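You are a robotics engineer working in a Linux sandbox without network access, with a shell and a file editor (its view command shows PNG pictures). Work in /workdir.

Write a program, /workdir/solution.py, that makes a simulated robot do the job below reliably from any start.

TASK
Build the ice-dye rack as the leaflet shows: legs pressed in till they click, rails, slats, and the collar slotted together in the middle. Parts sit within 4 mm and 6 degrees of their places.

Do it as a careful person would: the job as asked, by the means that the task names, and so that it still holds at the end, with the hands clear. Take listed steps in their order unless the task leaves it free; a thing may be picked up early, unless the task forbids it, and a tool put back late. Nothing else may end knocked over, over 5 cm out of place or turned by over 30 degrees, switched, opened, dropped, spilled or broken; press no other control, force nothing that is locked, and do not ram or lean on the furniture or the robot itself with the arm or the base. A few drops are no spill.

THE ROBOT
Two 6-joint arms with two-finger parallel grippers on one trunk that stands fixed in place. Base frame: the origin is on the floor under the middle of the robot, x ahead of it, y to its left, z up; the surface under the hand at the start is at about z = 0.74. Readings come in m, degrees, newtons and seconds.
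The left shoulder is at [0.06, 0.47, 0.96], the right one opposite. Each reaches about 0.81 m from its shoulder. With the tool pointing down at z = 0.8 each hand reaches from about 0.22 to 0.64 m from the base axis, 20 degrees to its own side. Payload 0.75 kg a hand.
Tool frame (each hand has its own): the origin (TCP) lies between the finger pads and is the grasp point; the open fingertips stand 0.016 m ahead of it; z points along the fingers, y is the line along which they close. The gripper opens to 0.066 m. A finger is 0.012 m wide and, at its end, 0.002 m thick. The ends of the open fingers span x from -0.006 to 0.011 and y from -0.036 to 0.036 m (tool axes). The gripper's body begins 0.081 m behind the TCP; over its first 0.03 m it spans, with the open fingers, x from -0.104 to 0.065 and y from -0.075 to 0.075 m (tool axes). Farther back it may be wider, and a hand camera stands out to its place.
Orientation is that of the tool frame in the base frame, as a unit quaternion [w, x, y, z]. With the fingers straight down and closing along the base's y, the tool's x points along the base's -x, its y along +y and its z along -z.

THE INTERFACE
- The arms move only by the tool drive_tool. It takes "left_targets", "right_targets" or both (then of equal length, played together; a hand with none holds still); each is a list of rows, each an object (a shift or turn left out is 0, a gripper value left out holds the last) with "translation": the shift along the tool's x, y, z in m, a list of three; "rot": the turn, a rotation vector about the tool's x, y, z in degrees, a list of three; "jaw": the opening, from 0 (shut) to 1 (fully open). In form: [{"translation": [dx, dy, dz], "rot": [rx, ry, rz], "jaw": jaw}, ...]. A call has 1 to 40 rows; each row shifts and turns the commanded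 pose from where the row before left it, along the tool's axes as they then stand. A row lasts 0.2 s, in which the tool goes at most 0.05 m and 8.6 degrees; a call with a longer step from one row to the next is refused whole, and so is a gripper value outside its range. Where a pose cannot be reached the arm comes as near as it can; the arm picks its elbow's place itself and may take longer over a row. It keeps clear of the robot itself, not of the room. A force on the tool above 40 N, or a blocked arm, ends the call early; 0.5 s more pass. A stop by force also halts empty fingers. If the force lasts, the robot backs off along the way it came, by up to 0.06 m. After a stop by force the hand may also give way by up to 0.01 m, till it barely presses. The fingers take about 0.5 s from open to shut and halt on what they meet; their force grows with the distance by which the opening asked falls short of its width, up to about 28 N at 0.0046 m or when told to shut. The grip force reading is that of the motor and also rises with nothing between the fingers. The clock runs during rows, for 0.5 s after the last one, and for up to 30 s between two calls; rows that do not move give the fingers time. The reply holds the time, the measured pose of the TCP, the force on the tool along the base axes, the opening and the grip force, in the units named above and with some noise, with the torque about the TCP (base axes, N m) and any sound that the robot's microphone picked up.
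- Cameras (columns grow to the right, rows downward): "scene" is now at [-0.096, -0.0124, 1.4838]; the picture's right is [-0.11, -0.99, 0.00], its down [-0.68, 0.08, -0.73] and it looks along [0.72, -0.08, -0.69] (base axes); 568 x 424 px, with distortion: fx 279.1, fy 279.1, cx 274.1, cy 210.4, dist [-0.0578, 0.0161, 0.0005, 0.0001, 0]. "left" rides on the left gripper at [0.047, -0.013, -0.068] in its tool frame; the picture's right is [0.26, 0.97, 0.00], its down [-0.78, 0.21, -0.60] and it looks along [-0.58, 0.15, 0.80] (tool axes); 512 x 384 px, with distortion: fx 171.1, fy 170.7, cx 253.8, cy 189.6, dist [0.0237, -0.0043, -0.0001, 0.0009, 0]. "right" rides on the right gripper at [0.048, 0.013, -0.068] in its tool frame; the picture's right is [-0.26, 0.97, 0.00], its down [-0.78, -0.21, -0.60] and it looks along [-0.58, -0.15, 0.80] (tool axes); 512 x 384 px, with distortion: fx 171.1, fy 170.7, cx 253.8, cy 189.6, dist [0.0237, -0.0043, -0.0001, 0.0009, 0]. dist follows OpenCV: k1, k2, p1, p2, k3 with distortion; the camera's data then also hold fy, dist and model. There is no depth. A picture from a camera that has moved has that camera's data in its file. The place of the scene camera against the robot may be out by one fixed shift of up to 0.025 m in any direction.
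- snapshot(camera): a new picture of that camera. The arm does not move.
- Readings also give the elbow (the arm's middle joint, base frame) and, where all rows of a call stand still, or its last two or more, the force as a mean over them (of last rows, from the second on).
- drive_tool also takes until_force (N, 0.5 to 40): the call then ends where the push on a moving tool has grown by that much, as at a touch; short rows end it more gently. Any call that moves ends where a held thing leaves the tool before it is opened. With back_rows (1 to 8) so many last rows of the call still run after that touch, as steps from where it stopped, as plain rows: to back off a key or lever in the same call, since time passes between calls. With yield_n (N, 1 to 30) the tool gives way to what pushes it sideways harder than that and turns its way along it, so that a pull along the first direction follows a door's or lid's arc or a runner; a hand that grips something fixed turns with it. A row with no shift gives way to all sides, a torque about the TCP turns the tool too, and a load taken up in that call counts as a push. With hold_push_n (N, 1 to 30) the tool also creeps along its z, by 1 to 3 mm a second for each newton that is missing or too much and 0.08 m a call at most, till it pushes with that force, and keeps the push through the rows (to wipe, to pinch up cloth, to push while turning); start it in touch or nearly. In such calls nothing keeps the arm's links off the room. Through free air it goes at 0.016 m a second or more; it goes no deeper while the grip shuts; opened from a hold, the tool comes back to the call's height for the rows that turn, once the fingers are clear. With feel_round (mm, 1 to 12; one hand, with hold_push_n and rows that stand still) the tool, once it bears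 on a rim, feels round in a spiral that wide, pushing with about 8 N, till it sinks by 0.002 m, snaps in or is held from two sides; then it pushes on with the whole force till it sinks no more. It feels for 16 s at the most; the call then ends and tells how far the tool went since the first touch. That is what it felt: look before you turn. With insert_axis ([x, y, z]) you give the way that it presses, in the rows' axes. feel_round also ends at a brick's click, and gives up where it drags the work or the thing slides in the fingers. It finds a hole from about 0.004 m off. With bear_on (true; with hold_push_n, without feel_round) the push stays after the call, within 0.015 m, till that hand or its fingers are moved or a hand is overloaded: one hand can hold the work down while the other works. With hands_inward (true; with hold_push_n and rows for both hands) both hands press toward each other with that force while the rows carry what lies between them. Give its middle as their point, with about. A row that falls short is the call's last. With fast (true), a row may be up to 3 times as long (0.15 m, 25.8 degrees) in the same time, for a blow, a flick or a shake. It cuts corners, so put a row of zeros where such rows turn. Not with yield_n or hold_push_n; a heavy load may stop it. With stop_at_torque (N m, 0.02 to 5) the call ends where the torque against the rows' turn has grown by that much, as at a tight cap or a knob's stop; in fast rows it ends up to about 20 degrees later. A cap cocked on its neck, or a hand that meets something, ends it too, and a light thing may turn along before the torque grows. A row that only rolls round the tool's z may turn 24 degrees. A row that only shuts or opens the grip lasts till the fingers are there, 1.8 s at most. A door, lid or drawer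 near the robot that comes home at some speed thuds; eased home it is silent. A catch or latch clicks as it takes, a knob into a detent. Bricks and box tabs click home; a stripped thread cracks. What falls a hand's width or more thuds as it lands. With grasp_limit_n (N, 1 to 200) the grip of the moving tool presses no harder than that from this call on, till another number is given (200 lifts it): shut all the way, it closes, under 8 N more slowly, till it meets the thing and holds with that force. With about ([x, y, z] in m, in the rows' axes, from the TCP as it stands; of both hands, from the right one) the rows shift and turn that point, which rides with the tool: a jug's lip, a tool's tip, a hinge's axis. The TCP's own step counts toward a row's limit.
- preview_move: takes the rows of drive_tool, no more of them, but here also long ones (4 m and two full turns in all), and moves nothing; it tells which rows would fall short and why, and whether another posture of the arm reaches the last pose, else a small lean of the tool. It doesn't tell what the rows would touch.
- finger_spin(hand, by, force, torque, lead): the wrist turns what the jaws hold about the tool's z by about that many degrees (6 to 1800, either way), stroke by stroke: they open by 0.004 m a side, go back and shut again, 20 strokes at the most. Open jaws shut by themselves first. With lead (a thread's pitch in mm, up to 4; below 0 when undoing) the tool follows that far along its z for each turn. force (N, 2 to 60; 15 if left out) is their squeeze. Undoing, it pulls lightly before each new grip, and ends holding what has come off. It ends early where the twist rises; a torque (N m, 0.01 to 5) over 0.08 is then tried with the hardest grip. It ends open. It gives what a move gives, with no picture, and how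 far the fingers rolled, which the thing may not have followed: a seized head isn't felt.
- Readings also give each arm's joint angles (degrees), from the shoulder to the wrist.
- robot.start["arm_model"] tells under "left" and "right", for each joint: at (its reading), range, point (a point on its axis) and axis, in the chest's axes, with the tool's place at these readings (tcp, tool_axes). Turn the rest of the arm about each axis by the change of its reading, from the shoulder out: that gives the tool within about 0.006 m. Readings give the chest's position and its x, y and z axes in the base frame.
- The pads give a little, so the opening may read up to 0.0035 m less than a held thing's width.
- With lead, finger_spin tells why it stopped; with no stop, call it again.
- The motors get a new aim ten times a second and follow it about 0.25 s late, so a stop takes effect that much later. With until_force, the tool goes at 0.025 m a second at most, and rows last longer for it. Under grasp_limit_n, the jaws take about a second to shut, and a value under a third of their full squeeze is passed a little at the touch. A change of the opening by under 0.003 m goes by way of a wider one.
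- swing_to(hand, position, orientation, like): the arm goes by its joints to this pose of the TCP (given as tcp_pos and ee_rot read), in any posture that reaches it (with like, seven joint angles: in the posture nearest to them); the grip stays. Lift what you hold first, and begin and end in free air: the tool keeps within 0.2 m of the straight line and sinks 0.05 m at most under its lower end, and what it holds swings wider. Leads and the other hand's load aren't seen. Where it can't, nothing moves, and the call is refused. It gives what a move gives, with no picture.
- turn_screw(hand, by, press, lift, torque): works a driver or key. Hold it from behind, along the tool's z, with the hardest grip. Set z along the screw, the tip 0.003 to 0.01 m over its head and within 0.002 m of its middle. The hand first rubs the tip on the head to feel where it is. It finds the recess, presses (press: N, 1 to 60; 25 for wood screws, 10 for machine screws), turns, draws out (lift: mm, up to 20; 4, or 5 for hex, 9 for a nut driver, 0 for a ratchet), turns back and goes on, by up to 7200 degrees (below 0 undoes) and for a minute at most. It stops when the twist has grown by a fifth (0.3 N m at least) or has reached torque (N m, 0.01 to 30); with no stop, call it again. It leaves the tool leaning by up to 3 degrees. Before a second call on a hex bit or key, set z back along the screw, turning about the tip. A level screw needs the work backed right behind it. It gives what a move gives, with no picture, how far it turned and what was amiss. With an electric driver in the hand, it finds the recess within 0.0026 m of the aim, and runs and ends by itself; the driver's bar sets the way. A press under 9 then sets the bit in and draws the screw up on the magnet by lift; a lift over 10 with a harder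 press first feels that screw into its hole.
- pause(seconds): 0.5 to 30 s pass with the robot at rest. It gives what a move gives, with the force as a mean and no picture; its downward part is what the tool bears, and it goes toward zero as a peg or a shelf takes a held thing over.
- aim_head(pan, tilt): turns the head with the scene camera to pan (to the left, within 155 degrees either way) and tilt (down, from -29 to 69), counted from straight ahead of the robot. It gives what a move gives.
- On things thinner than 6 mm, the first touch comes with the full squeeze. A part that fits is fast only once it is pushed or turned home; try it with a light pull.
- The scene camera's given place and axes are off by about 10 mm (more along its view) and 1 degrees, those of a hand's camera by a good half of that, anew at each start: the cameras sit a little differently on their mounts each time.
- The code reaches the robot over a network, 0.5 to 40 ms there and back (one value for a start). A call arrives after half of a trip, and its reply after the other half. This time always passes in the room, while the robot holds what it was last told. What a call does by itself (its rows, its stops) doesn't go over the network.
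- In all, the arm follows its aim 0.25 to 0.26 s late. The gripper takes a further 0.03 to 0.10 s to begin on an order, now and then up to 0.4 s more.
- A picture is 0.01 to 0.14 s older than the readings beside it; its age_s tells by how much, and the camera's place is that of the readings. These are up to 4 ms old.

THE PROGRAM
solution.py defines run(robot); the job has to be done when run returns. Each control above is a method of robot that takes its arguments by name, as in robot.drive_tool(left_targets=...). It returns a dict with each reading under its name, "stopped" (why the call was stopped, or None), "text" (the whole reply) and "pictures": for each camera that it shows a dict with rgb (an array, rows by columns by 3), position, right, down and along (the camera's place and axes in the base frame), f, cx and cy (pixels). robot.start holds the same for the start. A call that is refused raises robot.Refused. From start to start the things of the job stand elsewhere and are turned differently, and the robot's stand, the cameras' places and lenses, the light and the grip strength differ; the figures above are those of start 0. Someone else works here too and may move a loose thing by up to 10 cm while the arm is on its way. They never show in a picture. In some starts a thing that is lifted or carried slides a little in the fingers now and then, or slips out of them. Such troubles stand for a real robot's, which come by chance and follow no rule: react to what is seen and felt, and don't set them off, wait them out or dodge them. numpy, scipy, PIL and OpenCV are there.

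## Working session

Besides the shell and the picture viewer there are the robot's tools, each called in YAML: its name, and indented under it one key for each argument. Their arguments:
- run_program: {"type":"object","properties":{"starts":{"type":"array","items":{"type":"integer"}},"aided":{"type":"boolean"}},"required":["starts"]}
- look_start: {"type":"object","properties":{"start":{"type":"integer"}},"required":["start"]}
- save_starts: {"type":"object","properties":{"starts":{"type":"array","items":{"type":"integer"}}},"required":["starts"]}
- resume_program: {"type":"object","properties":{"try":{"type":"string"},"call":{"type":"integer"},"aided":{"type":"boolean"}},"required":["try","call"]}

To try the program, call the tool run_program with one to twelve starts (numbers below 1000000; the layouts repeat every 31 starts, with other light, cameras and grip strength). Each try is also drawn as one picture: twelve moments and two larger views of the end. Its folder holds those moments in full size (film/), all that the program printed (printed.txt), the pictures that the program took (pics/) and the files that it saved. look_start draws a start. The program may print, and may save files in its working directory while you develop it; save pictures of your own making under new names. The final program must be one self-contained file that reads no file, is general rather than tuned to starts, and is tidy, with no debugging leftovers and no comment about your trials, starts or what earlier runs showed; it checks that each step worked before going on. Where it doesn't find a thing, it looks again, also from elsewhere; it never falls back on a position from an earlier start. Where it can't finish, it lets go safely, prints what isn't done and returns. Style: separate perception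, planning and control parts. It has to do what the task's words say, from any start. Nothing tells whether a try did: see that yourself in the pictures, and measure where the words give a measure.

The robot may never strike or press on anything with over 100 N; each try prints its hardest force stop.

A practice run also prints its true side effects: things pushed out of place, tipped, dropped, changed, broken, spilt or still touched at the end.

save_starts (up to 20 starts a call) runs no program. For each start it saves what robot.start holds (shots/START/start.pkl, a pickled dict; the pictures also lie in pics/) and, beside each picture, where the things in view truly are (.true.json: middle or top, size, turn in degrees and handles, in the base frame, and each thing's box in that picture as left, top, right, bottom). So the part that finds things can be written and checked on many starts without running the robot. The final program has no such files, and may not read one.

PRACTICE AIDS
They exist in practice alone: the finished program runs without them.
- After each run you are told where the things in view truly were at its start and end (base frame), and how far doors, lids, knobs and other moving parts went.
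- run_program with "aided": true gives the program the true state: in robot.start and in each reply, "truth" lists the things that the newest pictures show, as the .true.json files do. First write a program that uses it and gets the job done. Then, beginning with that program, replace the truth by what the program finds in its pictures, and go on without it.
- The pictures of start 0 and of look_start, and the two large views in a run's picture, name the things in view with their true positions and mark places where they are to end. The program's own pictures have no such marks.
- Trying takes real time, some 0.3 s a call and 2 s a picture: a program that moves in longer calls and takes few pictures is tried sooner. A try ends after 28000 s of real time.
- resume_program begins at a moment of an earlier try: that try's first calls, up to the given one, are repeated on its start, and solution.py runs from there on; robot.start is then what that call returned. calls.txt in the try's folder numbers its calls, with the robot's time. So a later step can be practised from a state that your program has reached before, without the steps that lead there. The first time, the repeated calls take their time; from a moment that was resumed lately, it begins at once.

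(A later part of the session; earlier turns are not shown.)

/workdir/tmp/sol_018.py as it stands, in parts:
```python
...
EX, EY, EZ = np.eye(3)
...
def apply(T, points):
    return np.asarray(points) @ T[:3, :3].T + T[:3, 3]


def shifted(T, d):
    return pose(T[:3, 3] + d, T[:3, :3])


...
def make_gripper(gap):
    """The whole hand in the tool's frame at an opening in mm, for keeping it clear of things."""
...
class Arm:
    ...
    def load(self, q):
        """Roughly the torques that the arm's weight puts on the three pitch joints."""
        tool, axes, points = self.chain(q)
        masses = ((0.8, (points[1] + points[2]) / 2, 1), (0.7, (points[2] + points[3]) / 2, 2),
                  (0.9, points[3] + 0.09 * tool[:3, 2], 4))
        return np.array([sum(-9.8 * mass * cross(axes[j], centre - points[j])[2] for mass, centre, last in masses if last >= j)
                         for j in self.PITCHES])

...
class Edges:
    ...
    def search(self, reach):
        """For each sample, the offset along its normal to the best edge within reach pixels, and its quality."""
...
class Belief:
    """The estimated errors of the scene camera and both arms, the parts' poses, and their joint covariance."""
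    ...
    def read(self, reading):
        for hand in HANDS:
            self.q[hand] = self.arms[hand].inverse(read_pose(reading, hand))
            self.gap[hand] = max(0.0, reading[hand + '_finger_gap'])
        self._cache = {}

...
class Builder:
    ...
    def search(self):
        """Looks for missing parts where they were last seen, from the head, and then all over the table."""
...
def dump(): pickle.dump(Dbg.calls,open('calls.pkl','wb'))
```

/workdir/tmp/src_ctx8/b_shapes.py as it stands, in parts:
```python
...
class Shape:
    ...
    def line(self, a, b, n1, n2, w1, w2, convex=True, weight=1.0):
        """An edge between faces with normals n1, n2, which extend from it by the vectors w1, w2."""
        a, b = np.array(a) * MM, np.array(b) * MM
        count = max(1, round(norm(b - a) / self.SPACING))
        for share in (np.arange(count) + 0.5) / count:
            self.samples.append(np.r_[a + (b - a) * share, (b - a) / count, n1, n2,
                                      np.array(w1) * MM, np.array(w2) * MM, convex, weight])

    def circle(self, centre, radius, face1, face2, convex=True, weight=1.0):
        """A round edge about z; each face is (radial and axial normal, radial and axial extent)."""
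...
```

run_program:
  starts: [39]
  aided: true

```text
start 39: the program ran to its end; ended at 37 s after 275 calls; force stops 0; side effects: none; picture: runs/020_start39/film.png
truly, at the start (base frame, m): drip pan middle [0.477, -0.035, 0.761], turned -90.0 degrees; notched rail middle [0.341, 0.303, 0.76], turned -95.0 degrees; notched rail middle [0.303, -0.029, 0.76], turned 76.0 degrees; rack slat middle [0.573, 0.345, 0.761], turned 91.0 degrees; rack slat middle [0.507, 0.29, 0.761], turned -90.0 degrees; rack slat middle [0.507, 0.245, 0.761], turned -90.0 degrees; rack slat middle [0.507, 0.2, 0.761], turned -90.0 degrees; rack slat middle [0.361, 0.151, 0.758], turned 83.0 degrees; long collar wall middle [0.265, -0.292, 0.76], turned -88.0 degrees; short collar wall middle [0.652, -0.278, 0.766], turned -167.0 degrees; long collar wall middle [0.379, -0.295, 0.769], turned -67.0 degrees; short collar wall middle [0.45, -0.462, 0.767], turned 69.0 degrees; rack leg middle [0.299, -0.398, 0.781], turned 160.0 degrees; rack leg middle [0.61, -0.215, 0.781], turned -160.0 degrees; rack leg middle [0.611, -0.391, 0.781], turned -116.0 degrees; rack leg middle [0.5, -0.481, 0.749], turned -1.0 degrees
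truly, at the end (base frame, m): drip pan middle [0.477, -0.035, 0.761], turned -90.0 degrees; notched rail middle [0.341, 0.303, 0.76], turned -95.0 degrees; notched rail middle [0.303, -0.029, 0.76], turned 76.0 degrees; rack slat middle [0.573, 0.345, 0.761], turned 91.0 degrees; rack slat middle [0.507, 0.29, 0.761], turned -90.0 degrees; rack slat middle [0.507, 0.245, 0.761], turned -90.0 degrees; rack slat middle [0.507, 0.2, 0.761], turned -90.0 degrees; rack slat middle [0.361, 0.151, 0.758], turned 83.0 degrees; long collar wall middle [0.265, -0.292, 0.76], turned -88.0 degrees; short collar wall middle [0.652, -0.278, 0.766], turned -167.0 degrees; long collar wall middle [0.379, -0.295, 0.769], turned -67.0 degrees; short collar wall middle [0.45, -0.462, 0.767], turned 69.0 degrees; rack leg middle [0.299, -0.398, 0.781], turned 160.0 degrees; rack leg middle [0.61, -0.215, 0.781], turned -160.0 degrees; rack leg middle [0.611, -0.391, 0.781], turned -116.0 degrees; rack leg middle [0.5, -0.481, 0.749], turned -1.0 degrees
0 [-0.07  0.39 -0.07  0.22 -0.73 -0.51]
0 [-0.09  0.81  0.39  0.6  -1.07 -0.31]
0 [-0.06 -0.29  0.73  0.36 -1.03 -0.3 ]
1 [-0.17 -0.46 -0.9   0.34  0.49 -0.32]
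1 [ 0.   -0.14 -0.47  0.48  0.25 -0.3 ]
1 [ 0.02 -0.64 -0.89 -0.05  0.13  0.05]
2 [-0.09 -0.6  -0.59  0.28  0.16  0.13]
2 [ 0.07  0.07 -0.61  0.3   0.38  0.29]
2 [ 0.15 -1.17 -0.18 -0.09 -0.06  0.16]
left hand would fall short: row 29, 30, 31, 32, 33, 34, 35, 36, 37, 38, 39 (row 29: the arm would meet the robot's body; short by 0.005 m and 0.0 degrees; no clear posture reaches the last pose from here)
left hand would fall short: row 25, 26, 27, 28, 29, 30, 31, 32, 33, 34, 35, 36, 37, 38, 39 (row 25: the arm would meet the robot's body; short by 0.006 m and 0.0 degrees; no clear posture reaches the last pose from here)
every row is in reach
```

```bash
cd /workdir; cat > tmp/q2.py <<'EOF'
import pickle,sys
exec(open('tmp/sol_018.py').read().split('# ---------------- debug layer')[0])
np.set_printoptions(precision=3,suppress=True,linewidth=160)
out,st=pickle.load(open('runs/020_start39/body.pkl','rb'))
b=Belief(st); arm=b.arms['left']
why=collections.Counter(); D=[]
for way,t in out:
    m=re.search(r'\(row (\d+): ([^;]*);',t)
    why[m.group(2) if m else t[:30]]+=1
    if m and 'body' in m.group(2):
        k=int(m.group(1))
        if k>5: D.append((way[k],way[k-1],1))
        else: print('early',k,way[4][:3,3])
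    elif m:
        k=int(m.group(1))
        if k>5: D.append((way[k-1],way[k-1],0))
    else: D.append((way[-1],way[-1],0))
print(why)
pickle.dump(D,open('tmp/bodyD.pkl','wb'))
rows=[]
for T,P,hit in D:
    if hit:
        w=apply(T,(0,0,-0.2)); lean=math.degrees(math.acos(-T[2,2]))
        rows.append((*T[:3,3],*w,lean,T[0,0],T[2,0]))
rows=np.array(rows); rows=rows[np.argsort(rows[:,5])]
print(len(rows)); print(rows[::5])
EOF
python3 tmp/q2.py; grep -n "def make_gripper" -A22 src/b_shapes.py
```

```text
Counter({"the arm would meet the robot's body": 228, 'every row is in reach': 26, 'joint 6 at its end (1 is at the shoulder)': 4, 'joint 4 at its end (1 is at the shoulder)': 2})
228
[[ 0.37   0.3    0.751  0.197  0.232  0.824 68.479 -0.094 -0.786]
 [ 0.29   0.339  0.768  0.24   0.512  0.856 64.011  0.738  0.664]
 [ 0.34   0.236  0.785  0.178  0.156  0.87  64.647 -0.48  -0.091]
 [ 0.31   0.007  0.784  0.165  0.101  0.885 59.63  -0.689 -0.506]
 [ 0.29   0.271  0.765  0.166  0.181  0.894 49.972 -0.167  0.455]
 [ 0.24   0.526  0.757  0.207  0.663  0.9   44.54  -0.902  0.169]
 [ 0.27   0.309  0.765  0.197  0.185  0.905 45.79  -0.55  -0.696]
 [ 0.28  -0.087  0.837  0.24   0.094  0.911 68.287  0.673  0.725]
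 [ 0.3    0.475  0.809  0.155  0.562  0.916 57.68  -0.656 -0.357]
 [ 0.23   0.502  0.787  0.22   0.648  0.924 46.904 -0.984 -0.161]
 [ 0.25   0.216  0.809  0.197  0.366  0.931 52.413 -0.866 -0.491]
 [ 0.22   0.024  0.808  0.245  0.177  0.935 50.812  0.43   0.66 ]
 [ 0.26   0.424  0.758  0.222  0.502  0.938 25.832 -0.514  0.25 ]
 [ 0.25   0.148  0.752  0.211  0.105  0.943 16.766 -0.821 -0.037]
 [ 0.26   0.169  0.766  0.176  0.194  0.946 25.897 -0.858 -0.344]
 [ 0.28   0.055  0.874  0.102  0.003  0.949 68.201  0.29   0.021]
 [ 0.25   0.388  0.75   0.248  0.387  0.95   0.506 -0.418 -0.007]
 [ 0.29   0.132  0.787  0.183  0.107  0.954 33.313  0.296  0.325]
 [ 0.25   0.146  0.756  0.24   0.131  0.955  5.264  0.4    0.091]
 [ 0.25   0.527  0.763  0.225  0.492  0.958 12.488 -0.989 -0.109]
 [ 0.23   0.147  0.778  0.247  0.223  0.962 22.996  0.195  0.361]
 [ 0.23   0.051  0.77   0.197  0.035  0.967 10.614 -0.834 -0.099]
 [ 0.24   0.073  0.866  0.077  0.018  0.968 59.217  0.073  0.561]
 [ 0.18   0.539  0.872  0.197  0.713  0.97  60.486 -0.974  0.223]
 [ 0.25   0.307  0.814  0.129  0.303  0.973 37.202 -0.707 -0.524]
 [ 0.24   0.27   0.784  0.202  0.254  0.98  11.905 -0.626 -0.183]
 [ 0.2    0.14   0.848  0.103  0.028  0.982 47.937 -0.854 -0.499]
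 [ 0.25   0.594  0.79   0.214  0.572  0.985 12.118 -0.448 -0.18 ]
 [ 0.25   0.31   0.833  0.138  0.252  0.988 39.233 -0.615 -0.151]
 [ 0.24   0.459  0.798  0.191  0.436  0.991 15.773 -0.89  -0.176]
 [ 0.17   0.549  0.895  0.222  0.715  0.994 60.455 -0.26   0.864]
 [ 0.24   0.387  0.816  0.175  0.346  1.    22.665 -0.191 -0.276]
 [ 0.2    0.214  0.811  0.17   0.261  1.003 16.196 -0.986 -0.163]
 [ 0.22   0.192  0.831  0.221  0.288  1.007 28.486 -0.011  0.477]
 [ 0.25   0.486  0.867  0.145  0.394  1.01  44.204 -0.85  -0.432]
 [ 0.2    0.11   0.82   0.161  0.152  1.012 16.631  0.938  0.243]
 [ 0.19   0.13   0.822  0.199  0.164  1.019 10.281 -0.989  0.07 ]
 [ 0.22   0.295  0.823  0.205  0.281  1.022  6.021  0.399 -0.035]
 [ 0.22   0.461  0.845  0.166  0.394  1.026 25.53  -0.849 -0.388]
 [ 0.28   0.475  0.838  0.226  0.505  1.028 17.931  0.961  0.276]
 [ 0.2    0.025  0.862  0.209  0.124  1.036 29.81   0.665 -0.396]
 [ 0.21   0.256  0.848  0.174  0.303  1.039 17.412  0.046  0.25 ]
 [ 0.18   0.197  0.852  0.164  0.227  1.049  9.955  0.987  0.06 ]
 [ 0.17   0.6    0.866  0.117  0.567  1.056 18.168  0.045  0.18 ]
 [ 0.19   0.377  0.865  0.193  0.402  1.063  7.412 -0.853  0.079]
 [ 0.21   0.538  0.874  0.189  0.522  1.072  7.479 -0.765 -0.033]]
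278:def make_gripper(gap):
279-    """The whole hand in the tool's frame at an opening in mm, for keeping it clear of things."""
280-    shape = Shape('dark', (170, 150, 250), grain=6.0)
281-    for side in (1, -1):
282-        knuckle = [(x, y, z) for x in (-25, 27) for y in (5, 31) for z in (-40, -82)]
283-        shape.solid((np.vstack([FINGER.reshape(-1, 3), (-6, 0, 16), (-6, 2, 16)]) + EY * gap / 2) * (1, side, 1))
284-        shape.solid((np.vstack([FINGER[1], knuckle]) + EY * gap / 2) * (1, side, 1))
285-    shape.box((-36, -75, -135), (36, 75, -81))
286-    shape.slab([(-30, -81), (-65, -81), (-106, -105), (-106, -150), (-30, -150)], 84)
287-    shape.box((30, -28, -110), (66, 28, -62))
288-    shape.box((-38, -42, -240), (38, 42, -135))
289-    return shape.finish()
290-
291-
292-SHAPES = {'board': make_board(), 'pan': make_pan(), 'leg': make_leg(), 'rail': make_rail(), 'slat': make_slat(),
293-          'long wall': make_wall('blue', 180, 66, 1), 'short wall': make_wall('orange', 136, 46, -1)}
294-FITTINGS, LEAFLET = make_fittings(), make_leaflet()
295-COUNTS = {'board': 1, 'pan': 1, 'rail': 2, 'long wall': 2, 'short wall': 2, 'slat': 5, 'leg': 4}
296-SPARES = {'leg': 2, 'slat': 2, 'long wall': 1, 'short wall': 1}
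297-TABLE, BOARD_TOP, PAN_FLOOR = 0.740, 0.749, -0.009
```

```bash
cd /workdir; cat > tmp/q3.py <<'EOF'
import pickle,sys
exec(open('tmp/sol_018.py').read().split('# ---------------- debug layer')[0])
from scipy.optimize import least_squares
np.set_printoptions(precision=3,suppress=True,linewidth=160)
D=pickle.load(open('tmp/bodyD.pkl','rb'))
Ts=np.array([shifted(T,EX*0.005) for T,P,h in D if h]); free=np.array([T for T,P,h in D if not h])
def sd(p,X,Z):
    dx,dz=p[...,0]-X,p[...,2]-Z
    return np.hypot(np.maximum(dx,0),np.maximum(dz,0))+np.minimum(np.maximum(dx,dz),0)
W=make_gripper(66).wire
P=np.einsum('nij,mj->nmi',Ts[:,:3,:3],W)+Ts[:,None,:3,3]
f=lambda v:sd(P,v[0],v[1]).min(1)-v[2]
r=least_squares(f,[0.15,0.83,0.02]); print(r.x,np.percentile(r.fun,[0,5,25,50,75,95,100]))
# spheres
def cl(v,Ts):
    S=v[2:].reshape(-1,4)
    c=np.vstack([S[:,:3],S[:,:3]*(1,-1,1)]); rad=np.r_[S[:,3],S[:,3]]
    P=np.einsum('nij,mj->nmi',Ts[:,:3,:3],c)+Ts[:,None,:3,3]
    return (sd(P,v[0],v[1])-rad).min(1)
v0=np.r_[r.x[:2],0,0.03,-0.01,0.03, 0,0.04,-0.1,0.05, -0.07,0.01,-0.125,0.05, 0.05,0,-0.08,0.04, 0,0,-0.2,0.06]
g=lambda v:np.r_[cl(v,Ts),np.minimum(cl(v,free),0),0.05*(v-v0)]
r=least_squares(g,v0); print(r.x[:2]); print(r.x[2:].reshape(-1,4)); print(np.percentile(cl(r.x,Ts),[0,5,25,50,75,95,100]),cl(r.x,free).min())
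EOF
python3 tmp/q3.py
```

```text
[ 0.32   1.009 -0.159] [-0.039 -0.019 -0.007  0.     0.006  0.019  0.044]
[0.206 0.879]
[[ 0.     0.027  0.001 -0.013]
 [-0.001  0.037 -0.089  0.004]
 [-0.057  0.    -0.109  0.014]
 [ 0.057 -0.    -0.049 -0.021]
 [ 0.004  0.006 -0.18   0.001]]
[-0.049 -0.014 -0.006  0.     0.007  0.016  0.034] -0.012481436656410048
```

```bash
cd /workdir; cat >> tmp/q3.py <<'EOF'
P=np.einsum('nij,mj->nmi',Ts[:,:3,:3],W)+Ts[:,None,:3,3]
for X,Z in [(0.16,0.83),(0.18,0.83),(0.2,0.83),(0.18,0.85),(0.2,0.85),(0.2,0.87),(0.16,0.81)]:
    d=sd(P,X,Z); c=d.min(1); print(X,Z,np.percentile(c,[0,5,25,50,75,95,100]))
d=sd(P,0.18,0.83); i=d.argmin(1); c=d.min(1); pt=P[np.arange(len(P)),i]
img=np.full((500,1000,3),255,np.uint8)
for p,cc,w in zip(pt,c,W[i]):
    col=(255,0,0) if w[2]>-0.05 else (0,160,0) if w[0]<-0.06 else (0,0,255) if w[2]<-0.136 else (0,0,0)
    cv2.circle(img,(int(p[0]*1500),int(500-(p[2]-0.72)*1500)),3,col,-1)
    cv2.circle(img,(int(560+(p[1]+0.1)*500),int(300-cc*3000)),3,col,-1)
cv2.line(img,(560,300),(1000,300),(0,0,0)); cv2.rectangle(img,(0,int(500-(0.83-0.72)*1500)),(270,500),(0,0,0))
cv2.imwrite('tmp/a.png',img)
EOF
python3 tmp/q3.py | tail -7
```

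```text
0.16 0.83 [-0.033 -0.01   0.002  0.011  0.016  0.039  0.07 ]
0.18 0.83 [-0.047 -0.027 -0.01  -0.002  0.004  0.029  0.065]
0.2 0.83 [-0.067 -0.04  -0.021 -0.013 -0.     0.026  0.061]
0.18 0.85 [-0.053 -0.03  -0.018 -0.011 -0.006  0.013  0.046]
0.2 0.85 [-0.067 -0.047 -0.03  -0.022 -0.016  0.007  0.041]
0.2 0.87 [-0.073 -0.05  -0.038 -0.031 -0.026 -0.008  0.021]
0.16 0.81 [-0.027 -0.007  0.012  0.023  0.029  0.053  0.089]
```

View /workdir/tmp/a.png

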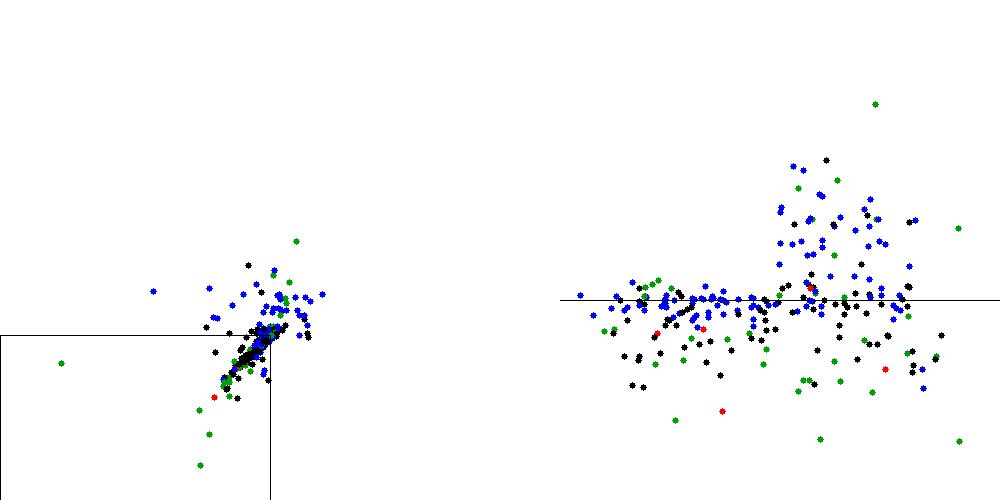

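```bash
cd /workdir; cat > tmp/q4.py <<'EOF'
import pickle,sys
exec(open('tmp/sol_018.py').read().split('# ---------------- debug layer')[0])
from scipy.optimize import least_squares
np.set_printoptions(precision=3,suppress=True,linewidth=160)
D=pickle.load(open('tmp/bodyD.pkl','rb'))
Ts=np.array([shifted(T,EX*0.005) for T,P,h in D if h]); free=np.array([T for T,P,h in D if not h])
def sd(dx,dz): return np.hypot(np.maximum(dx,0),np.maximum(dz,0))+np.minimum(np.maximum(dx,dz),0)
def cl(v,Ts):
    S=v[4:].reshape(-1,4)
    c=np.vstack([S[:,:3],S[:,:3]*(1,-1,1)]); rad=np.r_[S[:,3],S[:,3]]
    P=np.einsum('nij,mj->nmi',Ts[:,:3,:3],c)+Ts[:,None,:3,3]
    a=sd(P[...,0]-v[0],P[...,2]-v[1]); b=sd(np.hypot(P[...,0]-0.06,P[...,1]-0.47)-v[2],P[...,2]-v[3])
    return (np.minimum(a,b)-rad).min(1)
v0=np.r_[0.15,0.81,0.11,0.88,0,0.03,-0.0,0.03, 0,0.04,-0.1,0.05, -0.07,0.01,-0.125,0.05, 0.05,0,-0.08,0.04, 0,0,-0.2,0.06]
g=lambda v:np.r_[cl(v,Ts),np.minimum(cl(v,free),0),0.1*(v-v0)]
r=least_squares(g,v0); print(r.x[:4]); print(r.x[4:].reshape(-1,4)); print(np.percentile(cl(r.x,Ts),[0,5,25,50,75,95,100]),cl(r.x,free).min())
EOF
python3 tmp/q4.py
```

```text
[0.156 0.818 0.09  0.878]
[[ 0.002  0.032 -0.017  0.047]
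 [-0.001  0.048 -0.085  0.054]
 [-0.063 -0.    -0.109  0.063]
 [ 0.035 -0.    -0.078  0.048]
 [ 0.     0.002 -0.178  0.06 ]]
[-0.055 -0.009 -0.003  0.001  0.003  0.009  0.016] -0.004558742298430167
```

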